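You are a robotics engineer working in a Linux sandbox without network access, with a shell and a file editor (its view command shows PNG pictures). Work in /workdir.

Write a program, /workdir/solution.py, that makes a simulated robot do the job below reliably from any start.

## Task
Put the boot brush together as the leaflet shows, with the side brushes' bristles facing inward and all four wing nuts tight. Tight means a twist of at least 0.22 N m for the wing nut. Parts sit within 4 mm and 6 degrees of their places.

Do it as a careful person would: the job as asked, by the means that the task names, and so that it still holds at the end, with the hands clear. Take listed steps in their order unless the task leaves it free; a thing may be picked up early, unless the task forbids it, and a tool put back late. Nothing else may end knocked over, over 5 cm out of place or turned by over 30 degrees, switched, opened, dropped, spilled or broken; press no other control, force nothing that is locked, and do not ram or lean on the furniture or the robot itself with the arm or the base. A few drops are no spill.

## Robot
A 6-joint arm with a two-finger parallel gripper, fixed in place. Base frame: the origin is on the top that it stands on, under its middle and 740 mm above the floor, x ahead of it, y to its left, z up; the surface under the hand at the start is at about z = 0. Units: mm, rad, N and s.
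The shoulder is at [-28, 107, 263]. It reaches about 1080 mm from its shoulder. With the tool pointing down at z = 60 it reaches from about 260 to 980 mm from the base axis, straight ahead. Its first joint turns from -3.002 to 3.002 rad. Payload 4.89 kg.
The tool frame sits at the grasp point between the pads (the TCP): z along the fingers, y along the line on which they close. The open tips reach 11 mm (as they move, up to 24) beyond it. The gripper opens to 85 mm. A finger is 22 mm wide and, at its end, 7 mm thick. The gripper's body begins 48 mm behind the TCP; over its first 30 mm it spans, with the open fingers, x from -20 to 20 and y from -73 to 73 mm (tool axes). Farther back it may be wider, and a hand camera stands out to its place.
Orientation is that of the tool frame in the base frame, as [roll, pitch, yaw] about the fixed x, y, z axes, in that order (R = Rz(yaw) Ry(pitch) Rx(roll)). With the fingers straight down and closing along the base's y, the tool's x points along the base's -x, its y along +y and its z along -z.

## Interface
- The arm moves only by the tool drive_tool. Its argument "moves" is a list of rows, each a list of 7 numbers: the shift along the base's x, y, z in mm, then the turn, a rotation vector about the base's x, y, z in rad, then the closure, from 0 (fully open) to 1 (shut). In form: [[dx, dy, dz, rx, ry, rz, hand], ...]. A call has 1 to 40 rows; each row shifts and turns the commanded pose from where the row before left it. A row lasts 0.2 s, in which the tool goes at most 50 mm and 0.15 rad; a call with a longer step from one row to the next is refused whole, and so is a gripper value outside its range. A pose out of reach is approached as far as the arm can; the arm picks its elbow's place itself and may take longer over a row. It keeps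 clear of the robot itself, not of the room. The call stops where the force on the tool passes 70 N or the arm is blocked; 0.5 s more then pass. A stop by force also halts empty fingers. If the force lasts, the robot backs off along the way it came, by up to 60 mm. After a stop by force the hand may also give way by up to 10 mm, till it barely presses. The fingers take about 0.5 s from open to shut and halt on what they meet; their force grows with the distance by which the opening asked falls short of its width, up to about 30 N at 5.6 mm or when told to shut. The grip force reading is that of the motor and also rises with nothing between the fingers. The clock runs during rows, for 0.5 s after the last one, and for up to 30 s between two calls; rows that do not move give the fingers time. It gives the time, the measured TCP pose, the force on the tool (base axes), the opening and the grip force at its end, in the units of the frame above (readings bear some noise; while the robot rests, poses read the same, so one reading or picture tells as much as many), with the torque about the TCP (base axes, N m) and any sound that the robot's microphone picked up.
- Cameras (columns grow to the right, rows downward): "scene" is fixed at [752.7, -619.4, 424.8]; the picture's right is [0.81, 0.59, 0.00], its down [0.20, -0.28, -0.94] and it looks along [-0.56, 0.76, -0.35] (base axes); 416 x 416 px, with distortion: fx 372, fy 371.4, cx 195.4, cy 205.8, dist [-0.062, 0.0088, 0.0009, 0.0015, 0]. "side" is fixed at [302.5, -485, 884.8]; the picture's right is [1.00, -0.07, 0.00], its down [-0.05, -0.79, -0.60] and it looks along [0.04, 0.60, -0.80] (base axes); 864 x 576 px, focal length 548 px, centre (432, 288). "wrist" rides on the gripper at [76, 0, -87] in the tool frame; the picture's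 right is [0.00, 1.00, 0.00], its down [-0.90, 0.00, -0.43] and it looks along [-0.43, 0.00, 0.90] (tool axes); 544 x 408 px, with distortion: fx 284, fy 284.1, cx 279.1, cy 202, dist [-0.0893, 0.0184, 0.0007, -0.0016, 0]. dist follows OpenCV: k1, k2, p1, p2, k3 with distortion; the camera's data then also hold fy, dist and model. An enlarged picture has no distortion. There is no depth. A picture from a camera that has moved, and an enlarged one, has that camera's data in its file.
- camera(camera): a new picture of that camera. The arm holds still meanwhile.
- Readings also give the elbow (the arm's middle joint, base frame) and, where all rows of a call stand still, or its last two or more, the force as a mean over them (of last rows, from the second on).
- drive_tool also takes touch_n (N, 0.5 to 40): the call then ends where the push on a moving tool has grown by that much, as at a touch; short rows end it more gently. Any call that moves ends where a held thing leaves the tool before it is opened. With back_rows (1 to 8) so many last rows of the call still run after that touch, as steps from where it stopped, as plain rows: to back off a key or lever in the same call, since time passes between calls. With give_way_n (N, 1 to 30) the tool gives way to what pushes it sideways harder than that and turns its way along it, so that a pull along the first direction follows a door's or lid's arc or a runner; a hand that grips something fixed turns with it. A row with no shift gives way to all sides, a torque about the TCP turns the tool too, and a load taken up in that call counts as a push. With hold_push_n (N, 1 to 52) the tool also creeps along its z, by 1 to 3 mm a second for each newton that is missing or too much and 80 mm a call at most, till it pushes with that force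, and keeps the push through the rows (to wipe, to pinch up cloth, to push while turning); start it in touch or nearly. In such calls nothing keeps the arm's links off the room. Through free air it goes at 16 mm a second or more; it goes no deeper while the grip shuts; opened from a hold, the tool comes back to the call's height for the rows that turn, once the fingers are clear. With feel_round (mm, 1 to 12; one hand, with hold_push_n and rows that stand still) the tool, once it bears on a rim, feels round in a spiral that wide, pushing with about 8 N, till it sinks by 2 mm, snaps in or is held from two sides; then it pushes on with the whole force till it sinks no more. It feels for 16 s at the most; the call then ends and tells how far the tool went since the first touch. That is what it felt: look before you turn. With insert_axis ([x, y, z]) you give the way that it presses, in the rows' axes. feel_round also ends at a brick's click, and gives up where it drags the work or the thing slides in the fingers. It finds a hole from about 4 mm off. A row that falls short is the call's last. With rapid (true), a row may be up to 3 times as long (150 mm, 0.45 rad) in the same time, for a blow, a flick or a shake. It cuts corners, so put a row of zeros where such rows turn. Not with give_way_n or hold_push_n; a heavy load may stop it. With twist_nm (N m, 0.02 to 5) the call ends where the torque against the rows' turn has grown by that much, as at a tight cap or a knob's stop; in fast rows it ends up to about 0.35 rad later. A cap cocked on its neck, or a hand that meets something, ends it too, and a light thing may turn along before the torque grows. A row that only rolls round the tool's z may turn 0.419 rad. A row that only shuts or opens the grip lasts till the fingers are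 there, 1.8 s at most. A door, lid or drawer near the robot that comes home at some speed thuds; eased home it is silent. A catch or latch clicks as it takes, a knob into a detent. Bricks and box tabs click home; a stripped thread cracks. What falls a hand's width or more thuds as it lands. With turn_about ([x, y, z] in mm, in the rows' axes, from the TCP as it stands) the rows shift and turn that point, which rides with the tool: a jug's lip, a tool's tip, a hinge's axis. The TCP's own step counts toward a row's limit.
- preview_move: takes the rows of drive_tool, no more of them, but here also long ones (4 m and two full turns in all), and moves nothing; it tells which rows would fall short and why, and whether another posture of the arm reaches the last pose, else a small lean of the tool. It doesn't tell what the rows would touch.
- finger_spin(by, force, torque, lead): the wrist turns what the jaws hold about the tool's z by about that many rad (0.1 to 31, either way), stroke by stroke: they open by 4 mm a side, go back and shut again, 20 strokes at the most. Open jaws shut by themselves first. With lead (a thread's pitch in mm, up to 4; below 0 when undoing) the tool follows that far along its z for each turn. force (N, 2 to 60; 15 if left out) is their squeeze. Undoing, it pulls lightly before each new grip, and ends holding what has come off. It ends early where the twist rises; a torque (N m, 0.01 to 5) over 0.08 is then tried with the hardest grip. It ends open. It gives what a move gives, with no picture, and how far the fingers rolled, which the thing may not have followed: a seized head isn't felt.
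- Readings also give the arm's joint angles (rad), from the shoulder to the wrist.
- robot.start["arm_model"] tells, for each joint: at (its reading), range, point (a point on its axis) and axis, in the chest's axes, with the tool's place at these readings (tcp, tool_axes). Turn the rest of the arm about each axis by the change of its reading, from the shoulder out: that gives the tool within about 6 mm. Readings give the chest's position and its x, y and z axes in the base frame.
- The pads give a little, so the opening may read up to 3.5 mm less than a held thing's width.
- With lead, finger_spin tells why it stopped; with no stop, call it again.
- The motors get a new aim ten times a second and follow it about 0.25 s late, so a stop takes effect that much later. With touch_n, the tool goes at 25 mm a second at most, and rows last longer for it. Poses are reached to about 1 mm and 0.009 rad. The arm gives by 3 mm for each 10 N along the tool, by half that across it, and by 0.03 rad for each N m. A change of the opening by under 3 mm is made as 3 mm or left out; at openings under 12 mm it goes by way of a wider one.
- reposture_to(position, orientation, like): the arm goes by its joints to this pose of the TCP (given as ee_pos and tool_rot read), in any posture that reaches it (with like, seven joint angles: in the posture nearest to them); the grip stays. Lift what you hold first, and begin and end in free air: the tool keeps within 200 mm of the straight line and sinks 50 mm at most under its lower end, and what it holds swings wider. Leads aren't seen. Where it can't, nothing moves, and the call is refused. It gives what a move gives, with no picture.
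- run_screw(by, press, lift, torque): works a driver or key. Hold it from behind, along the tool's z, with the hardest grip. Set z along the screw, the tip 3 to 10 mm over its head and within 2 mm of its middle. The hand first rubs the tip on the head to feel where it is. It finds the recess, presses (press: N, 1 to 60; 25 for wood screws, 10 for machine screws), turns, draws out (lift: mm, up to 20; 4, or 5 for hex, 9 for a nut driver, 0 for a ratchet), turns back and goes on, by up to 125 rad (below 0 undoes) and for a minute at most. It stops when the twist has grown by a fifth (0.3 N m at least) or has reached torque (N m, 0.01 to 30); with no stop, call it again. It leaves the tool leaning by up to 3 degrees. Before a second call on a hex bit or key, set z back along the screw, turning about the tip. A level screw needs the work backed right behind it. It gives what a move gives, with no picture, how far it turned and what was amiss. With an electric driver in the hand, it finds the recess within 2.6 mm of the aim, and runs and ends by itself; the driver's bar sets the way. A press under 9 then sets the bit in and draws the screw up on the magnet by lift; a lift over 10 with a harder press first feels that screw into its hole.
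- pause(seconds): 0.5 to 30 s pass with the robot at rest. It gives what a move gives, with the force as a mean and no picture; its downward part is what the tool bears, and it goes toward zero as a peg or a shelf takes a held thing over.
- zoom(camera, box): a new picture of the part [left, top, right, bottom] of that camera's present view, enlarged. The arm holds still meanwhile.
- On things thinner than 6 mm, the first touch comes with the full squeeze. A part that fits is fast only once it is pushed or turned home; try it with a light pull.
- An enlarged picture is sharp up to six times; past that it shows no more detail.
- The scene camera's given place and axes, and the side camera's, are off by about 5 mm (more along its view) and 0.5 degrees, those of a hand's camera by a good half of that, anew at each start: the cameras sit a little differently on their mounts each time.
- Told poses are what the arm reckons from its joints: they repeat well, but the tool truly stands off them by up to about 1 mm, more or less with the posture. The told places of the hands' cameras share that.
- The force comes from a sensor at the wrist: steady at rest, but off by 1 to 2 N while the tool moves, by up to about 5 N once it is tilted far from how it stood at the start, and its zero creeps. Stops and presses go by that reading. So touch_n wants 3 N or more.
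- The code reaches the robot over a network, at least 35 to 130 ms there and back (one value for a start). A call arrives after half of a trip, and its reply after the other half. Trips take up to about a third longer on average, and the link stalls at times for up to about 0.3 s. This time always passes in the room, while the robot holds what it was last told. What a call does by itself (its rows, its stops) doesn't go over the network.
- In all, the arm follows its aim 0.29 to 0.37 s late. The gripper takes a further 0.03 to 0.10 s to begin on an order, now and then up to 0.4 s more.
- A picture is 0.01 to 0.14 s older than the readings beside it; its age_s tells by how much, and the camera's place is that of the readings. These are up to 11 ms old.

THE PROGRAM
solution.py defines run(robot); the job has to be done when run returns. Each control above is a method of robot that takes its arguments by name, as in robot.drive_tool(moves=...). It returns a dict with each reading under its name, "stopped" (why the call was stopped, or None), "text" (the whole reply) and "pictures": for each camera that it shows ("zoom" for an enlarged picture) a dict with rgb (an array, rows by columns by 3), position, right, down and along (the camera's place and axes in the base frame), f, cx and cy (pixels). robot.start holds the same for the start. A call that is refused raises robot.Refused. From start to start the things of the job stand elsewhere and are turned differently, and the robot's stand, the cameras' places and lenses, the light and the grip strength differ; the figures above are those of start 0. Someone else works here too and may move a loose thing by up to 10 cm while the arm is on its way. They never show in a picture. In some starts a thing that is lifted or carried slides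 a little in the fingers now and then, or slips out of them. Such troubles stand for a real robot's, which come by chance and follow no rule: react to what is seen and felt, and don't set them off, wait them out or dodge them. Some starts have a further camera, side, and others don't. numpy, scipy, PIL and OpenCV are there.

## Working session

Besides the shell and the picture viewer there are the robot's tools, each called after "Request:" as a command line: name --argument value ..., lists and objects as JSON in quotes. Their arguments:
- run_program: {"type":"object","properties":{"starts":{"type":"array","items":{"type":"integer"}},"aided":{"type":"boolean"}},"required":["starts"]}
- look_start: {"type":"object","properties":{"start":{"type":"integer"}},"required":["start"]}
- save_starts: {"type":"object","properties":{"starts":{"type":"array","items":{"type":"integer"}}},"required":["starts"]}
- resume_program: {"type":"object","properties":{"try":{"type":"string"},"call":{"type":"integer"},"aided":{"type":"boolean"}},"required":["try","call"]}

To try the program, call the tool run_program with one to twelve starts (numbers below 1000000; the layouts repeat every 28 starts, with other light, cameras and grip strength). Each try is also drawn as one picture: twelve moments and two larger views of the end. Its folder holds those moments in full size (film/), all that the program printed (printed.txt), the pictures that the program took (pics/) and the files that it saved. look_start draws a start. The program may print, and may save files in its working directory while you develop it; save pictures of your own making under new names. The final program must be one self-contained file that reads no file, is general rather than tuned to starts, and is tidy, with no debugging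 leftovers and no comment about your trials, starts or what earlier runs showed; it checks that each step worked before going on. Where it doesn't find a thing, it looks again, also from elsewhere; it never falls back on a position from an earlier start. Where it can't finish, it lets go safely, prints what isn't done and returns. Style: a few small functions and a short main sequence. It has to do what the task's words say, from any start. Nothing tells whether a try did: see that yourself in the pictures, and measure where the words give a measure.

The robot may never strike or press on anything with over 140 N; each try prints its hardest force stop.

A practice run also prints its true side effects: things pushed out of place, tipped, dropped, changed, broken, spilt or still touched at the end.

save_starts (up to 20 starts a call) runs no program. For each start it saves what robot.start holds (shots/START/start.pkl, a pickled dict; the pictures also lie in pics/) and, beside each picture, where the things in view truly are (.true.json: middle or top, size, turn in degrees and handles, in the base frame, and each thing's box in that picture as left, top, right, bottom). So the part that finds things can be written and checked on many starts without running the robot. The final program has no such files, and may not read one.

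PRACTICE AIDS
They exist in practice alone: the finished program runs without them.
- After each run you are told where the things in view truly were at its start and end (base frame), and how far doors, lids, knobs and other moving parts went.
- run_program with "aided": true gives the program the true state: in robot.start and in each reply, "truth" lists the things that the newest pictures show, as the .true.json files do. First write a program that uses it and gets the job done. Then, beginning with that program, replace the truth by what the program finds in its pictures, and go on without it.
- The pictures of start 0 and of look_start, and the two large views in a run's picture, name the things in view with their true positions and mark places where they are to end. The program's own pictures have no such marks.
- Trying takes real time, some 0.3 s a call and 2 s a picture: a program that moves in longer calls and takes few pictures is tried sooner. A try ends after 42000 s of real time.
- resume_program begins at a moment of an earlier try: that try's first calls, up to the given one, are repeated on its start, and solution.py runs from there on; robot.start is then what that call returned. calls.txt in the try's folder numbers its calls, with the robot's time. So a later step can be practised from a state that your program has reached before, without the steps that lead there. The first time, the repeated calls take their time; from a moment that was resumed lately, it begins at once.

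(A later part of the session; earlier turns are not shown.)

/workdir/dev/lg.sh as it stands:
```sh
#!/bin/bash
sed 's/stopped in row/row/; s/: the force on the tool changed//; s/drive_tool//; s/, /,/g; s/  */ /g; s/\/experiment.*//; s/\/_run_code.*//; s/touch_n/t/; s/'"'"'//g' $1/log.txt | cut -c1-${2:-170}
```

Request:
run_program --starts '[1,2,3,4,6,9,11,16,19,24]'

```text
start 1: the program ran to its end; ended at 512 s after 298 calls; force stops 0; side effects: none; picture: runs/014_start1/film.png
truly, at the start (base frame, mm): mud scraper bar middle [395.0, -34.0, 29.0], turned -26.0 degrees; sole brush middle [224.0, 125.0, 28.0], turned -45.0 degrees; sole brush middle [41.0, 288.0, 28.0], turned -45.0 degrees; sole brush middle [347.0, -114.0, 23.0], turned -53.0 degrees; spacer rail middle [216.0, 385.0, 24.0], turned -45.0 degrees; side brush middle [163.0, 459.0, 32.0], turned 144.0 degrees; top bar middle [103.0, 498.0, 15.0], turned -45.0 degrees; spacer rail middle [484.0, 117.0, 24.0], turned -45.0 degrees; side brush middle [582.0, 93.0, 32.0], turned 129.0 degrees; top bar middle [665.0, 25.0, 15.0], turned -47.0 degrees; wing nut middle [52.0, 374.0, 18.0], turned 143.0 degrees; wing nut middle [-63.0, 315.0, 8.0], turned -146.0 degrees; wing nut middle [92.0, 339.0, 19.0], turned 45.0 degrees; wing nut middle [131.0, 300.0, 19.0], turned 45.0 degrees; boot brush leaflet middle [494.0, 396.0, 133.0], turned -47.0 degrees; boot brush plate middle [329.0, 230.0, 67.0], turned -45.0 degrees
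truly, at the end (base frame, mm): mud scraper bar middle [395.0, -34.0, 29.0], turned -26.0 degrees; sole brush middle [306.0, 194.0, 34.0], turned -44.0 degrees; sole brush middle [340.0, 240.0, 36.0], turned -45.0 degrees; sole brush middle [374.0, 275.0, 36.0], turned 135.0 degrees; spacer rail middle [216.0, 385.0, 24.0], turned -45.0 degrees; side brush middle [163.0, 459.0, 32.0], turned 144.0 degrees; top bar middle [103.0, 498.0, 15.0], turned -45.0 degrees; spacer rail middle [484.0, 117.0, 24.0], turned -45.0 degrees; side brush middle [582.0, 93.0, 32.0], turned 129.0 degrees; top bar middle [665.0, 25.0, 15.0], turned -47.0 degrees; wing nut middle [54.0, 372.0, 17.0], turned 143.0 degrees; wing nut middle [-63.0, 315.0, 8.0], turned -146.0 degrees; wing nut middle [92.0, 339.0, 19.0], turned 45.0 degrees; wing nut middle [131.0, 300.0, 19.0], turned 45.0 degrees
sole brush: a move ended early (stopped in row 8: the held thing left the tool; the commanded pose is now the measured one)
sole brush: no sole brush can be taken
sole brush: no sole brush can be taken
sole brush: no sole brush can be taken
sole brush: no sole brush can be taken
not done
real 957 s, cpu 200 s, sim 511 s, 73 pictures

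start 2: the program crashed; ended at 1042 s after 771 calls; force stops 0; side effects: none; picture: runs/014_start2/film.png
truly, at the start (base frame, mm): mud scraper bar middle [421.0, 11.0, 29.0], turned -45.0 degrees; sole brush middle [189.0, 161.0, 28.0], turned -45.0 degrees; sole brush middle [6.0, 324.0, 28.0], turned -45.0 degrees; sole brush middle [356.0, -104.0, 26.0], turned -172.0 degrees; spacer rail middle [194.0, 437.0, 24.0], turned 140.0 degrees; side brush middle [124.0, 477.0, 32.0], turned -45.0 degrees; top bar middle [67.0, 534.0, 15.0], turned -45.0 degrees; spacer rail middle [449.0, 152.0, 24.0], turned -45.0 degrees; side brush middle [500.0, 79.0, 32.0], turned 134.0 degrees; top bar middle [562.0, 39.0, 15.0], turned -45.0 degrees; wing nut middle [-21.0, 453.0, 19.0], turned 45.0 degrees; wing nut middle [-4.0, 413.0, 18.0], turned -10.0 degrees; wing nut middle [57.0, 375.0, 19.0], turned 45.0 degrees; wing nut middle [95.0, 336.0, 19.0], turned 45.0 degrees
truly, at the end (base frame, mm): mud scraper bar middle [421.0, 10.0, 29.0], turned -45.0 degrees; sole brush middle [303.0, 275.0, 36.0], turned -45.0 degrees; sole brush middle [337.0, 310.0, 36.0], turned -45.0 degrees; sole brush middle [268.0, 241.0, 36.0], turned 135.0 degrees; spacer rail middle [228.0, 349.0, 46.0], turned 135.0 degrees; side brush middle [238.0, 338.0, 83.0], turned -45.0 degrees; top bar middle [228.0, 348.0, 112.0], turned 135.0 degrees; spacer rail middle [378.0, 202.0, 46.0], turned -45.0 degrees; side brush middle [368.0, 211.0, 84.0], turned 135.0 degrees; top bar middle [377.0, 200.0, 112.0], turned -45.0 degrees; wing nut middle [-21.0, 452.0, 19.0], turned 45.0 degrees; wing nut middle [-1.0, 413.0, 17.0], turned -10.0 degrees; wing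 nut middle [34.0, 403.0, 17.0], turned 48.0 degrees; wing nut middle [195.0, 314.0, 128.0], turned -74.0 degrees; blue work board middle [265.0, 237.0, 5.0], turned -45.0 degrees; boot brush plate middle [293.0, 264.0, 67.0], turned -45.0 degrees
ck: the wing nut does not find its stud

During handling of the above exception, another exception occurred:

Traceback (most recent call last):
  File "solution.py", line 1085, in run
    try: (globals().get('experiment') or _run)(Spy(robot))
         ~~~~~~~~~~~~~~~~~~~~~~~~~~~~~~~~~~~~~^^^^^^^^^^^^
  File "solution.py", line 1026, in run
    free_hand(bench)
    ~~~~~~~~~^^^^^^^
  File "solution.py", line 1008, in free_hand
    set_down(bench, bench.origin)
    ~~~~~~~~^^^^^^^^^^^^^^^^^^^^^
  File "solution.py", line 827, in set_down
    bench.travel(way_in(tool, 40))
    ~~~~~~~~~~~~^^^^^^^^^^^^^^^^^^
  File "solution.py", line 574, in travel
    self.arm.run(path)
    ~~~~~~~~~~~~^^^^^^
  File "solution.py", line 475, in run
    raise Setback(f"a move ended early ({self.stopped or 'out of reach'})")
<run_path>.Setback: a move ended early (stopped in row 8: the held thing left the tool; the commanded pose is now the measured one)
real 1912 s, cpu 102 s, sim 1042 s, 108 pictures
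Traceback (most recent call last):
  File "solution.py", line 1022, in run
    step(bench, shape, seats)
    ~~~~^^^^^^^^^^^^^^^^^^^^^
  File "solution.py", line 982, in fit_nut
    height = start_thread(bench, seat)
  File "solution.py", line 935, in start_thread
    raise Setback("the wing nut does not find its stud")
<run_path>.Setback: the wing nut does not find its stud

During handling of the above exception, another exception occurred:

Traceback (most recent call last):
  File "solution.py", line 1085, in run
    try: (globals().get('experiment') or _run)(Spy(robot))
         ~~~~~~~~~~~~~~~~~~~~~~~~~~~~~~~~~~~~~^^^^^^^^^^^^
  File "solution.py", line 1026, in run
    free_hand(bench)
    ~~~~~~~~~^^^^^^^
  File "solution.py", line 1008, in free_hand
    set_down(bench, bench.origin)
    ~~~~~~~~^^^^^^^^^^^^^^^^^^^^^
  File "solution.py", line 827, in set_down
    bench.travel(way_in(tool, 40))
    ~~~~~~~~~~~~^^^^^^^^^^^^^^^^^^
  File "solution.py", line 574, in travel
    self.arm.run(path)
    ~~~~~~~~~~~~^^^^^^
  File "solution.py", line 475, in run
    raise Setback(f"a move ended early ({self.stopped or 'out of reach'})")
<run_path>.Setback: a move ended early (stopped in row 8: the held thing left the tool; the commanded pose is now the measured one)

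start 3: the program ran to its end; ended at 523 s after 350 calls; force stops 0; side effects: none; picture: runs/014_start3/film.png
truly, at the start (base frame, mm): mud scraper bar middle [456.0, -25.0, 29.0], turned -45.0 degrees; sole brush middle [224.0, 125.0, 28.0], turned -45.0 degrees; sole brush middle [41.0, 288.0, 28.0], turned -45.0 degrees; sole brush middle [343.0, -113.0, 26.0], turned -167.0 degrees; spacer rail middle [216.0, 385.0, 24.0], turned -45.0 degrees; side brush middle [159.0, 442.0, 32.0], turned -45.0 degrees; top bar middle [103.0, 498.0, 15.0], turned -45.0 degrees; spacer rail middle [484.0, 117.0, 24.0], turned -45.0 degrees; side brush middle [541.0, 60.0, 32.0], turned 135.0 degrees; top bar middle [598.0, 3.0, 15.0], turned -45.0 degrees; wing nut middle [2.0, 408.0, 18.0], turned -43.0 degrees; wing nut middle [53.0, 378.0, 19.0], turned 45.0 degrees; wing nut middle [92.0, 339.0, 19.0], turned 45.0 degrees; wing nut middle [131.0, 300.0, 19.0], turned 45.0 degrees; boot brush plate middle [329.0, 230.0, 67.0], turned -45.0 degrees; boot brush leaflet middle [514.0, 381.0, 133.0], turned -44.0 degrees
truly, at the end (base frame, mm): mud scraper bar middle [456.0, -25.0, 29.0], turned -45.0 degrees; sole brush middle [341.0, 242.0, 36.0], turned -45.0 degrees; sole brush middle [95.0, 243.0, 28.0], turned -46.0 degrees; sole brush middle [343.0, -113.0, 25.0], turned -167.0 degrees; spacer rail middle [216.0, 385.0, 24.0], turned -45.0 degrees; side brush middle [159.0, 442.0, 32.0], turned -45.0 degrees; top bar middle [103.0, 498.0, 15.0], turned -45.0 degrees; spacer rail middle [484.0, 117.0, 24.0], turned -45.0 degrees; side brush middle [541.0, 60.0, 32.0], turned 135.0 degrees; top bar middle [597.0, 3.0, 15.0], turned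 -45.0 degrees; wing nut middle [4.0, 406.0, 17.0], turned -43.0 degrees; wing nut middle [53.0, 378.0, 19.0], turned 45.0 degrees; wing nut middle [92.0, 339.0, 19.0], turned 45.0 degrees; wing nut middle [131.0, 300.0, 19.0], turned 45.0 degrees
sole brush: the fingers missed the sole brush
sole brush: the sole brush sticks on its studs
sole brush: the sole brush sticks on its studs
sole brush: the sole brush sticks on its studs
not done
real 976 s, cpu 165 s, sim 523 s, 71 pictures

start 4: the program ran to its end; ended at 1270 s after 904 calls; force stops 0; side effects: none; picture: runs/014_start4/film.png
truly, at the start (base frame, mm): mud scraper bar middle [350.0, -160.0, 20.0], turned 145.0 degrees; sole brush middle [224.0, 125.0, 28.0], turned -45.0 degrees; sole brush middle [41.0, 288.0, 28.0], turned -45.0 degrees; sole brush middle [387.0, -58.0, 28.0], turned -45.0 degrees; spacer rail middle [216.0, 385.0, 24.0], turned -45.0 degrees; side brush middle [159.0, 442.0, 32.0], turned -45.0 degrees; top bar middle [103.0, 499.0, 15.0], turned -45.0 degrees; spacer rail middle [484.0, 117.0, 24.0], turned -45.0 degrees; side brush middle [541.0, 60.0, 32.0], turned 135.0 degrees; top bar middle [591.0, -31.0, 15.0], turned -58.0 degrees; wing nut middle [33.0, 389.0, 18.0], turned -17.0 degrees; wing nut middle [178.0, 562.0, 8.0], turned -29.0 degrees; wing nut middle [92.0, 339.0, 19.0], turned 45.0 degrees; wing nut middle [122.0, 305.0, 18.0], turned -82.0 degrees; boot brush leaflet middle [491.0, 392.0, 133.0], turned -45.0 degrees; boot brush plate middle [329.0, 230.0, 67.0], turned -45.0 degrees
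truly, at the end (base frame, mm): mud scraper bar middle [350.0, -160.0, 20.0], turned 145.0 degrees; sole brush middle [339.0, 241.0, 36.0], turned -45.0 degrees; sole brush middle [373.0, 275.0, 36.0], turned -45.0 degrees; sole brush middle [306.0, 206.0, 36.0], turned -45.0 degrees; spacer rail middle [265.0, 314.0, 46.0], turned -45.0 degrees; side brush middle [276.0, 305.0, 83.0], turned -46.0 degrees; top bar middle [266.0, 315.0, 112.0], turned -45.0 degrees; spacer rail middle [414.0, 166.0, 46.0], turned -45.0 degrees; side brush middle [402.0, 177.0, 84.0], turned 135.0 degrees; top bar middle [414.0, 167.0, 112.0], turned -45.0 degrees; wing nut middle [35.0, 388.0, 17.0], turned -17.0 degrees; wing nut middle [178.0, 560.0, 8.0], turned -34.0 degrees; wing nut middle [231.0, 281.0, 128.0], turned -82.0 degrees; wing nut middle [140.0, 334.0, 17.0], turned 175.0 degrees
top bar: the fingers missed the top bar
wing nut: the wing nut is no longer where it was
wing nut: the fingers missed the wing nut
wing nut: the wing nut is no longer where it was
wing nut: the lying wing nut cannot be taken
wing nut: the lying wing nut cannot be taken
wing nut: the wing nut is no longer where it was
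wing nut: the lying wing nut cannot be taken
not done
real 2029 s, cpu 168 s, sim 1270 s, 165 pictures

start 6: the program ran to its end; ended at 497 s after 315 calls; force stops 0; side effects: none; picture: runs/014_start6/film.png
truly, at the start (base frame, mm): mud scraper bar middle [239.0, -393.0, 29.0], turned 88.0 degrees; sole brush middle [247.0, -70.0, 28.0], turned -90.0 degrees; sole brush middle [233.0, 175.0, 28.0], turned -90.0 degrees; sole brush middle [152.0, -311.0, 24.0], turned -67.0 degrees; spacer rail middle [425.0, 120.0, 24.0], turned -90.0 degrees; side brush middle [425.0, 200.0, 32.0], turned -90.0 degrees; top bar middle [425.0, 280.0, 15.0], turned -90.0 degrees; spacer rail middle [425.0, -260.0, 24.0], turned -90.0 degrees; side brush middle [520.0, -328.0, 31.0], turned 84.0 degrees; top bar middle [458.0, -428.0, 15.0], turned -99.0 degrees; wing nut middle [290.0, 306.0, 18.0], turned 122.0 degrees; wing nut middle [319.0, 246.0, 18.0], turned 175.0 degrees; wing nut middle [281.0, 176.0, 18.0], turned -87.0 degrees; wing nut middle [305.0, 120.0, 19.0], turned 0.0 degrees; boot brush leaflet middle [625.0, -70.0, 133.0], turned -90.0 degrees; boot brush plate middle [395.0, -70.0, 67.0], turned -90.0 degrees
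truly, at the end (base frame, mm): mud scraper bar middle [239.0, -393.0, 29.0], turned 88.0 degrees; sole brush middle [411.0, -69.0, 36.0], turned -90.0 degrees; sole brush middle [458.0, -70.0, 36.0], turned -90.0 degrees; sole brush middle [341.0, -136.0, 52.0], turned -132.0 degrees; spacer rail middle [425.0, 120.0, 24.0], turned -90.0 degrees; side brush middle [425.0, 200.0, 32.0], turned -90.0 degrees; top bar middle [425.0, 280.0, 15.0], turned -90.0 degrees; spacer rail middle [425.0, -260.0, 24.0], turned -90.0 degrees; side brush middle [520.0, -328.0, 30.0], turned 84.0 degrees; top bar middle [458.0, -428.0, 15.0], turned -99.0 degrees; wing nut middle [292.0, 304.0, 17.0], turned 122.0 degrees; wing nut middle [321.0, 245.0, 17.0], turned 175.0 degrees; wing nut middle [281.0, 174.0, 17.0], turned -87.0 degrees; wing nut middle [305.0, 120.0, 19.0], turned 0.0 degrees
sole brush: there is no clear way to the studs
sole brush: a move ended early (stopped in row 40: the held thing left the tool; the commanded pose is now the measured one)
sole brush: no sole brush can be taken
sole brush: no sole brush can be taken
sole brush: no sole brush can be taken
not done
real 936 s, cpu 197 s, sim 497 s, 76 pictures

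start 9: the program crashed; ended at 598 s after 444 calls; force stops 0; side effects: none; picture: runs/014_start9/film.png
truly, at the start (base frame, mm): mud scraper bar middle [456.0, -25.0, 29.0], turned -45.0 degrees; sole brush middle [224.0, 125.0, 28.0], turned -45.0 degrees; sole brush middle [41.0, 288.0, 28.0], turned -45.0 degrees; sole brush middle [374.0, -155.0, 25.0], turned 22.0 degrees; spacer rail middle [228.0, 401.0, 24.0], turned 156.0 degrees; side brush middle [145.0, 455.0, 32.0], turned -41.0 degrees; top bar middle [148.0, 561.0, 15.0], turned 128.0 degrees; spacer rail middle [484.0, 117.0, 24.0], turned -45.0 degrees; side brush middle [541.0, 60.0, 32.0], turned 135.0 degrees; top bar middle [653.0, 57.0, 15.0], turned 114.0 degrees; wing nut middle [14.0, 417.0, 19.0], turned 45.0 degrees; wing nut middle [53.0, 378.0, 19.0], turned 45.0 degrees; wing nut middle [92.0, 339.0, 19.0], turned 45.0 degrees; wing nut middle [131.0, 322.0, 18.0], turned 31.0 degrees; blue work board middle [301.0, 202.0, 5.0], turned -45.0 degrees; boot brush plate middle [329.0, 230.0, 67.0], turned -45.0 degrees
truly, at the end (base frame, mm): mud scraper bar middle [456.0, -25.0, 29.0], turned -45.0 degrees; sole brush middle [339.0, 240.0, 36.0], turned -45.0 degrees; sole brush middle [373.0, 275.0, 36.0], turned -45.0 degrees; sole brush middle [305.0, 206.0, 36.0], turned -45.0 degrees; spacer rail middle [265.0, 315.0, 46.0], turned 135.0 degrees; side brush middle [276.0, 305.0, 84.0], turned -45.0 degrees; top bar middle [265.0, 314.0, 112.0], turned 135.0 degrees; spacer rail middle [414.0, 166.0, 46.0], turned -45.0 degrees; side brush middle [403.0, 176.0, 84.0], turned 135.0 degrees; top bar middle [414.0, 166.0, 112.0], turned 135.0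 degrees; wing nut middle [14.0, 417.0, 19.0], turned 45.0 degrees; wing nut middle [53.0, 378.0, 19.0], turned 45.0 degrees; wing nut middle [92.0, 339.0, 19.0], turned 45.0 degrees; wing nut middle [133.0, 323.0, 17.0], turned 31.0 degrees; blue work board middle [301.0, 202.0, 5.0], turned -45.0 degrees; boot brush plate middle [329.0, 230.0, 67.0], turned -45.0 degrees
t') or _run)(Spy(robot))
         ~~~~~~~~~~~~~~~~~~~~~~~~~~~~~~~~~~~~~^^^^^^^^^^^^
  File "solution.py", line 1027, in run
    survey(bench)
    ~~~~~~^^^^^^^
  File "solution.py", line 1074, in survey
    r=_survey(b,*a); P=b.plate.pose
  File "solution.py", line 662, in survey
    bench.view_from_above(apply(plate, [x, y, 20]), 290, heading_of(plate) + pi / 2)
    ~~~~~~~~~~~~~~~~~~~~~^^^^^^^^^^^^^^^^^^^^^^^^^^^^^^^^^^^^^^^^^^^^^^^^^^^^^^^^^^^
  File "solution.py", line 603, in view_from_above
    self.adopt(posture)
    ~~~~~~~~~~^^^^^^^^^
  File "solution.py", line 581, in adopt
    self.travel(beside @ frame(340, 0, 250, pi / 2) @ DOWN)
    ~~~~~~~~~~~^^^^^^^^^^^^^^^^^^^^^^^^^^^^^^^^^^^^^^^^^^^^
  File "solution.py", line 573, in travel
    raise Setback("there is no clear way")
<run_path>.Setback: there is no clear way
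real 990 s, cpu 68 s, sim 598 s, 77 pictures
Traceback (most recent call last):
  File "solution.py", line 1022, in run
    step(bench, shape, seats)
    ~~~~^^^^^^^^^^^^^^^^^^^^^
  File "solution.py", line 973, in fit_nut
    stand_up(bench, nut)
    ~~~~~~~~^^^^^^^^^^^^
  File "solution.py", line 912, in stand_up
    raise Setback("the lying wing nut cannot be taken")
<run_path>.Setback: the lying wing nut cannot be taken

During handling of the above exception, another exception occurred:

Traceback (most recent call last):
  File "solution.py", line 1085, in run
    try: (globals().get('experiment') or _run)(Spy(robot))
         ~~~~~~~~~~~~~~~~~~~~~~~~~~~~~~~~~~~~~^^^^^^^^^^^^
  File "solution.py", line 1027, in run
    survey(bench)
    ~~~~~~^^^^^^^
  File "solution.py", line 1074, in survey
    r=_survey(b,*a); P=b.plate.pose
  File "solution.py", line 662, in survey
    bench.view_from_above(apply(plate, [x, y, 20]), 290, heading_of(plate) + pi / 2)
    ~~~~~~~~~~~~~~~~~~~~~^^^^^^^^^^^^^^^^^^^^^^^^^^^^^^^^^^^^^^^^^^^^^^^^^^^^^^^^^^^
  File "solution.py", line 603, in view_from_above
    self.adopt(posture)
    ~~~~~~~~~~^^^^^^^^^
  File "solution.py", line 581, in adopt
    self.travel(beside @ frame(340, 0, 250, pi / 2) @ DOWN)
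    ~~~~~~~~~~~^^^^^^^^^^^^^^^^^^^^^^^^^^^^^^^^^^^^^^^^^^^^
  File "solution.py", line 573, in travel
    raise Setback("there is no clear way")
<run_path>.Setback: there is no clear way

start 11: the program ran to its end; ended at 850 s after 661 calls; force stops 0; side effects: none; picture: runs/014_start11/film.png
truly, at the start (base frame, mm): mud scraper bar middle [456.0, -25.0, 29.0], turned -45.0 degrees; sole brush middle [224.0, 125.0, 28.0], turned -45.0 degrees; sole brush middle [41.0, 288.0, 28.0], turned -45.0 degrees; sole brush middle [385.0, -109.0, 27.0], turned -55.0 degrees; spacer rail middle [204.0, 378.0, 24.0], turned 137.0 degrees; side brush middle [159.0, 442.0, 32.0], turned -45.0 degrees; top bar middle [103.0, 499.0, 15.0], turned -45.0 degrees; spacer rail middle [484.0, 129.0, 24.0], turned -40.0 degrees; side brush middle [541.0, 60.0, 32.0], turned 135.0 degrees; top bar middle [617.0, 13.0, 15.0], turned 152.0 degrees; wing nut middle [-62.0, 316.0, 8.0], turned -111.0 degrees; wing nut middle [42.0, 419.0, 18.0], turned -37.0 degrees; wing nut middle [92.0, 339.0, 19.0], turned 45.0 degrees; wing nut middle [131.0, 301.0, 19.0], turned 45.0 degrees
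truly, at the end (base frame, mm): mud scraper bar middle [456.0, -25.0, 29.0], turned -45.0 degrees; sole brush middle [339.0, 241.0, 36.0], turned -45.0 degrees; sole brush middle [373.0, 275.0, 36.0], turned -45.0 degrees; sole brush middle [306.0, 207.0, 36.0], turned 135.0 degrees; spacer rail middle [265.0, 315.0, 46.0], turned 135.0 degrees; side brush middle [275.0, 305.0, 84.0], turned -45.0 degrees; top bar middle [264.0, 315.0, 112.0], turned -45.0 degrees; spacer rail middle [414.0, 167.0, 46.0], turned -45.0 degrees; side brush middle [402.0, 177.0, 84.0], turned 135.0 degrees; top bar middle [413.0, 167.0, 112.0], turned 135.0 degrees; wing nut middle [-62.0, 316.0, 8.0], turned -111.0 degrees; wing nut middle [44.0, 417.0, 17.0], turned -37.0 degrees; wing nut middle [148.0, 327.0, 17.0], turned 61.0 degrees; wing nut middle [231.0, 281.0, 135.0], turned 55.0 degrees
wing nut: the wing nut does not find its stud
wing nut: a move ended early (stopped in row 5: the torque grew by the amount asked; the commanded pose is now the measured one)
wing nut: a move ended early (stopped in row 6: the held thing left the tool; the commanded pose is now the measured one)
wing nut: the wing nut is no longer where it was
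not done
real 1406 s, cpu 106 s, sim 850 s, 109 pictures

start 16: the program ran to its end; ended at 1152 s after 816 calls; force stops 0; side effects: none; picture: runs/014_start16/film.png
truly, at the start (base frame, mm): mud scraper bar middle [295.0, -179.0, 20.0], turned 97.0 degrees; sole brush middle [224.0, 125.0, 28.0], turned -45.0 degrees; sole brush middle [41.0, 288.0, 28.0], turned -45.0 degrees; sole brush middle [387.0, -58.0, 28.0], turned -45.0 degrees; spacer rail middle [216.0, 385.0, 24.0], turned -45.0 degrees; side brush middle [159.0, 442.0, 32.0], turned -45.0 degrees; top bar middle [103.0, 499.0, 15.0], turned -45.0 degrees; spacer rail middle [484.0, 117.0, 24.0], turned -45.0 degrees; side brush middle [485.0, 4.0, 32.0], turned -64.0 degrees; top bar middle [598.0, 4.0, 15.0], turned -45.0 degrees; wing nut middle [65.0, 363.0, 18.0], turned -117.0 degrees; wing nut middle [-45.0, 277.0, 9.0], turned -33.0 degrees; wing nut middle [92.0, 339.0, 19.0], turned 45.0 degrees; wing nut middle [131.0, 301.0, 19.0], turned 45.0 degrees; boot brush plate middle [329.0, 230.0, 67.0], turned -45.0 degrees; blue work board middle [301.0, 202.0, 5.0], turned -45.0 degrees
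truly, at the end (base frame, mm): mud scraper bar middle [295.0, -179.0, 20.0], turned 97.0 degrees; sole brush middle [338.0, 240.0, 36.0], turned -45.0 degrees; sole brush middle [304.0, 205.0, 36.0], turned -45.0 degrees; sole brush middle [372.0, 273.0, 36.0], turned -45.0 degrees; spacer rail middle [264.0, 313.0, 46.0], turned -45.0 degrees; side brush middle [273.0, 303.0, 83.0], turned -45.0 degrees; top bar middle [264.0, 313.0, 112.0], turned -45.0 degrees; spacer rail middle [413.0, 166.0, 46.0], turned -45.0 degrees; side brush middle [402.0, 176.0, 84.0], turned 135.0 degrees; top bar middle [412.0, 166.0, 112.0], turned -45.0 degrees; wing nut middle [118.0, 349.0, 17.0], turned -103.0 degrees; wing nut middle [-45.0, 277.0, 9.0], turned -33.0 degrees; wing nut middle [297.0, 348.0, 135.0], turned -36.0 degrees; wing nut middle [230.0, 280.0, 128.0], turned -81.0 degrees
wing nut: the wing nut does not find its stud
wing nut: a move ended early (stopped in row 21: the torque grew by the amount asked; the commanded pose is now the measured one)
wing nut: the fingers missed the wing nut
wing nut: there is no clear way
wing nut: there is no clear way
not done
real 1949 s, cpu 123 s, sim 1152 s, 127 pictures

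start 19: the program ran to its end; ended at 1237 s after 882 calls; force stops 0; side effects: none; picture: runs/014_start19/film.png
truly, at the start (base frame, mm): mud scraper bar middle [293.0, -195.0, 20.0], turned -55.0 degrees; sole brush middle [224.0, 125.0, 28.0], turned -45.0 degrees; sole brush middle [41.0, 288.0, 28.0], turned -45.0 degrees; sole brush middle [426.0, -70.0, 28.0], turned 126.0 degrees; spacer rail middle [216.0, 385.0, 24.0], turned -45.0 degrees; side brush middle [159.0, 442.0, 32.0], turned -45.0 degrees; top bar middle [103.0, 498.0, 15.0], turned -45.0 degrees; spacer rail middle [484.0, 117.0, 24.0], turned -45.0 degrees; side brush middle [541.0, 60.0, 32.0], turned 135.0 degrees; top bar middle [640.0, 57.0, 15.0], turned 125.0 degrees; wing nut middle [14.0, 417.0, 19.0], turned 45.0 degrees; wing nut middle [53.0, 378.0, 19.0], turned 45.0 degrees; wing nut middle [92.0, 339.0, 19.0], turned 45.0 degrees; wing nut middle [131.0, 300.0, 19.0], turned 45.0 degrees; boot brush leaflet middle [498.0, 386.0, 133.0], turned -44.0 degrees; boot brush plate middle [329.0, 230.0, 67.0], turned -45.0 degrees
truly, at the end (base frame, mm): mud scraper bar middle [293.0, -195.0, 20.0], turned -55.0 degrees; sole brush middle [341.0, 239.0, 36.0], turned -45.0 degrees; sole brush middle [376.0, 274.0, 36.0], turned -45.0 degrees; sole brush middle [307.0, 205.0, 36.0], turned -45.0 degrees; spacer rail middle [268.0, 313.0, 46.0], turned -45.0 degrees; side brush middle [277.0, 303.0, 83.0], turned -45.0 degrees; top bar middle [268.0, 313.0, 112.0], turned -45.0 degrees; spacer rail middle [416.0, 164.0, 46.0], turned -45.0 degrees; side brush middle [406.0, 176.0, 84.0], turned 135.0 degrees; top bar middle [416.0, 165.0, 112.0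], turned 135.0 degrees; wing nut middle [14.0, 417.0, 19.0], turned 45.0 degrees; wing nut middle [53.0, 378.0, 19.0], turned 45.0 degrees; wing nut middle [92.0, 338.0, 19.0], turned 44.0 degrees; wing nut middle [234.0, 280.0, 128.0], turned -78.0 degrees
wing nut: the wing nut does not find its stud
wing nut: the wing nut does not find its stud
wing nut: the thread has not caught
wing nut: the thread has not caught
not done
real 2119 s, cpu 109 s, sim 1237 s, 117 pictures

start 24: the program ran to its end; ended at 966 s after 724 calls; force stops 1, the hardest at 72 N; side effects: none; picture: runs/014_start24/film.png
truly, at the start (base frame, mm): mud scraper bar middle [491.0, -60.0, 29.0], turned -45.0 degrees; sole brush middle [260.0, 90.0, 28.0], turned -45.0 degrees; sole brush middle [76.0, 253.0, 28.0], turned -45.0 degrees; sole brush middle [416.0, -158.0, 26.0], turned 1.0 degrees; spacer rail middle [251.0, 350.0, 24.0], turned -45.0 degrees; side brush middle [231.0, 430.0, 32.0], turned 141.0 degrees; top bar middle [138.0, 463.0, 15.0], turned -45.0 degrees; spacer rail middle [520.0, 81.0, 24.0], turned -45.0 degrees; side brush middle [576.0, 24.0, 32.0], turned 135.0 degrees; top bar middle [687.0, 22.0, 15.0], turned -32.0 degrees; wing nut middle [-21.0, 291.0, 8.0], turned 126.0 degrees; wing nut middle [88.0, 343.0, 19.0], turned 45.0 degrees; wing nut middle [-2.0, 372.0, 18.0], turned -138.0 degrees; wing nut middle [185.0, 257.0, 18.0], turned -70.0 degrees; boot brush leaflet middle [527.0, 357.0, 133.0], turned -45.0 degrees; boot brush plate middle [364.0, 194.0, 67.0], turned -45.0 degrees
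truly, at the end (base frame, mm): mud scraper bar middle [491.0, -60.0, 29.0], turned -45.0 degrees; sole brush middle [375.0, 207.0, 36.0], turned -45.0 degrees; sole brush middle [410.0, 240.0, 36.0], turned -45.0 degrees; sole brush middle [340.0, 172.0, 36.0], turned -45.0 degrees; spacer rail middle [300.0, 280.0, 46.0], turned -45.0 degrees; side brush middle [311.0, 270.0, 83.0], turned -45.0 degrees; top bar middle [300.0, 279.0, 112.0], turned -44.0 degrees; spacer rail middle [450.0, 132.0, 46.0], turned -45.0 degrees; side brush middle [439.0, 142.0, 84.0], turned 135.0 degrees; top bar middle [450.0, 132.0, 112.0], turned -45.0 degrees; wing nut middle [-21.0, 291.0, 8.0], turned 126.0 degrees; wing nut middle [266.0, 245.0, 128.0], turned 97.0 degrees; wing nut middle [-4.0, 371.0, 17.0], turned -137.0 degrees; wing nut middle [211.0, 267.0, 19.0], turned -153.0 degrees
wing nut: the fingers missed the wing nut
wing nut: the wing nut is no longer where it was
wing nut: the wing nut is no longer where it was
wing nut: the wing nut is no longer where it was
wing nut: the wing nut is no longer where it was
not done
real 1644 s, cpu 119 s, sim 966 s, 139 pictures
```

```bash
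cd /workdir; dev/lg.sh runs/014_start19 150 | awk '/FITTED top bar/{n++} n>=2' | grep -v 'tighten$' | head -50; dev/lg.sh runs/014_start19 150 | grep 'tighten$' | sed 's/.* M //; s/ tighten//' | tr '\n' ' ' | cut -c1-900
```

```text
 511.5 FITTED top bar call 352 real 861
 517.9 fit wing nut [60,61] q 0.74 d [ 0.19 0.79 1.09 4.15 -0.88 0.16] [inspect,fit_nut]
 526.0 fit wing nut [62] q 0.72 d [ 0.46 -0.6 0.07 -1.38 0.08 1.18] [pick_up,fit_nut]
 532.4 #367 {t: 5} -> [129.9,298.5,38.0] F [0.9,-1.2,0.9] M [0.15,0.13,0.02] gap 56.8 pick_up/fit_nut
 541.0 fit wing nut [63] q 0.73 d [ 0.18 -0.71 0.1 -0.13 -0.18 0.44] [measure_hold,line_up]
 541.0 fit plate [63] q 0.75 d [ 0.02 -0.55 -0.04 0. -0. -0.02] [measure_plate,line_up]
 551.0 #384 {t: 6} -> row 3 [231.7,280.7,154.0] F [1.3,-0.2,0.9] M [0.08,0.13,0.0] gap 41.7 start_thread/fit_nut
 558.8 #385 {twist_nm: 0.2} -> [231.6,280.6,152.9] F [6.3,1.1,0.4] M [0.09,-0.1,0.05] gap 41.7 start_thread/fit_nut
 559.9 #386 {t: 5} -> row 2 [231.6,280.6,152.9] F [4.0,0.6,0.3] M [0.04,0.05,0.04] gap 41.7 start_thread/fit_nut
 571.1 #393 {twist_nm: 0.18} -> [232.2,280.4,152.2] F [3.1,0.8,0.5] M [0.03,0.05,0.03] gap 16.8 roll/tighten/fit_nut
 582.8 #401 {twist_nm: 0.18} -> [232.1,280.6,151.1] F [5.9,0.4,0.6] M [0.22,0.02,0.03] gap 16.8 roll/tighten/fit_nut
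 592.5 #407 {twist_nm: 0.18} -> [232.1,280.5,150.6] F [4.4,4.3,-0.1] M [0.17,-0.1,0.04] gap 16.8 roll/tighten/fit_nut
 605.0 #415 {twist_nm: 0.18} -> [231.4,280.7,150.5] F [3.9,0.2,0.2] M [0.11,0.09,0.04] gap 16.8 roll/tighten/fit_nut
 615.2 #422 {twist_nm: 0.18} -> [231.8,280.5,149.6] F [3.6,0.7,0.4] M [0.04,0.15,0.05] gap 16.8 roll/tighten/fit_nut
 625.5 #429 {twist_nm: 0.18} -> [231.3,280.4,148.8] F [-0.4,4.1,3.8] M [0.07,0.12,0.04] gap 16.8 roll/tighten/fit_nut
 636.3 #435 {twist_nm: 0.18} -> [232.0,280.3,147.9] F [6.2,0.9,-0.1] M [0.11,-0.05,0.01] gap 16.8 roll/tighten/fit_nut
 648.0 #442 {twist_nm: 0.18} -> [231.5,280.3,147.3] F [2.4,4.1,0.3] M [0.24,0.15,0.04] gap 16.8 roll/tighten/fit_nut
 659.8 #449 {twist_nm: 0.18} -> [231.2,280.6,147.6] F [1.4,-0.6,1.7] M [0.2,0.12,0.04] gap 16.8 roll/tighten/fit_nut
 669.5 #456 {twist_nm: 0.18} -> row 5: the torque grew by the amount [231.1,280.8,147.2] F [0.3,-0.9,0.8] M [0.11,0.02,-0.1] gap 16.8 roll/tighten/fit
 670.7 #457 {} -> [231.1,280.8,147.2] F [0.9,-0.7,0.6] M [0.11,0.13,-0.02] gap 16.3 roll/tighten/fit_nut
 671.9 #458 {} -> [231.2,280.8,147.2] F [0.9,-0.5,0.2] M [0.07,0.13,-0.02] gap 16.0 roll/tighten/fit_nut
 673.0 #459 {} -> [231.2,280.8,147.2] F [0.9,-1.0,0.2] M [0.15,0.13,0.14] gap 15.6 roll/tighten/fit_nut
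 674.2 #460 {} -> [231.2,280.8,147.2] F [1.1,-1.0,0.6] M [0.16,0.14,0.14] gap 15.6 roll/tighten/fit_nut
 675.4 #461 {} -> [231.2,280.9,147.2] F [1.1,-0.8,0.4] M [0.09,0.12,0.16] gap 15.6 roll/tighten/fit_nut
 676.6 #462 {} -> [231.2,280.9,147.2] F [1.1,-0.6,0.6] M [0.1,0.1,0.22] gap 15.6 roll/tighten/fit_nut
 677.8 #463 {} -> [231.3,281.0,147.2] F [0.9,-0.6,0.7] M [0.11,0.1,0.23] gap 16.0 roll/tighten/fit_nut
 679.0 #464 {} -> [231.3,281.1,147.2] F [0.9,-0.4,0.8] M [0.05,0.06,0.3] gap 16.0 roll/tighten/fit_nut
 680.2 #465 {} -> [231.4,281.1,147.2] F [1.3,-0.9,0.7] M [0.16,0.15,0.33] gap 16.0 roll/tighten/fit_nut
 681.4 #466 {} -> [231.4,281.0,147.1] F [0.8,-1.2,1.0] M [0.1,0.06,0.42] gap 16.0 roll/tighten/fit_nut
 682.5 #467 {} -> [231.4,280.9,147.1] F [0.6,-1.5,0.4] M [-0.03,0.0,0.44] gap 16.0 roll/tighten/fit_nut
 683.7 #468 {} -> [231.4,280.8,147.1] F [0.6,-1.0,0.5] M [0.03,0.04,0.52] gap 16.3 roll/tighten/fit_nut
 684.9 #469 {} -> [231.4,280.7,147.1] F [1.2,-1.5,0.4] M [0.23,0.21,0.52] gap 16.3 roll/tighten/fit_nut
 688.4 fit wing nut [64] q 0.78 d [-0.38 -0.47 -0.38 0.11 0.32 -0.02] [confirm,confirm]
 688.4 FITTED wing nut call 473 real 1262
 695.8 fit wing nut [65,66] q 0.75 d [-0.03 -1.96 0.02 -8.07 0.32 0.28] [inspect,fit_nut]
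 704.3 fit wing nut [67] q 0.53 d [ 0.79 -0.16 0.08 1.08 -0.11 -1.89] [pick_up,fit_nut]
 709.5 #487 {t: 5} -> [93.8,339.8,38.3] F [0.7,-0.4,0.4] M [0.03,0.11,0.01] gap 56.8 pick_up/fit_nut
 720.5 fit wing nut [68] q 0.57 d [-0.18 0.34 0.05 0.18 -0.97 -0.6 ] [measure_hold,line_up]
 720.5 fit plate [68] q 0.83 d [-0.32 0.23 0.01 -0. -0. 0.01] [measure_plate,line_up]
 727.4 #503 {t: 6} -> row 3 [299.4,348.2,154.5] F [0.8,-0.5,0.6] M [0.07,0.11,0.01] gap 41.1 start_thread/fit_nut
 733.7 #509 {t: 6} -> row 3 [299.6,347.5,154.5] F [1.3,-0.9,1.3] M [0.11,0.17,0.01] gap 41.1 start_thread/fit_nut
 739.1 #514 {t: 6} -> row 3 [300.7,348.0,154.6] F [0.7,-0.6,1.0] M [0.06,0.1,0.01] gap 41.1 start_thread/fit_nut
 741.4 #516 {t: 6} -> row 3 [300.5,348.3,154.7] F [0.7,-0.3,1.3] M [0.04,0.09,0.01] gap 41.1 start_thread/fit_nut
 743.8 #518 {t: 6} -> row 3 [299.8,349.4,154.6] F [0.9,-0.5,0.7] M [0.04,0.1,0.01] gap 41.1 start_thread/fit_nut
 752.1 #526 {t: 6} -> row 3 [298.3,348.4,154.5] F [0.7,-0.2,1.4] M [0.02,0.08,0.01] gap 41.1 start_thread/fit_nut
 755.5 #529 {t: 6} -> row 3 [298.8,347.3,154.6] F [0.9,-0.4,1.3] M [0.05,0.12,0.01] gap 41.1 start_thread/fit_nut
 757.9 #531 {t: 6} -> row 3 [299.6,346.5,154.4] F [0.6,-0.5,0.7] M [0.06,0.08,0.0] gap 41.1 start_thread/fit_nut
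 757.9 SETBACK the wing nut does not find its stud start_thread/fit_nut
 760.3 #532 {t: 25} -> [300.2,346.9,184.9] F [0.7,-0.2,-0.3] M [0.0,0.09,0.0] gap 41.1 free_hand
 765.9 #535 {t: 4} -> row 11 [94.2,339.4,36.5] F [0.9,0.5,1.5] M [-0.03,0.14,0.01] gap 41.1 set_down/free_hand
```

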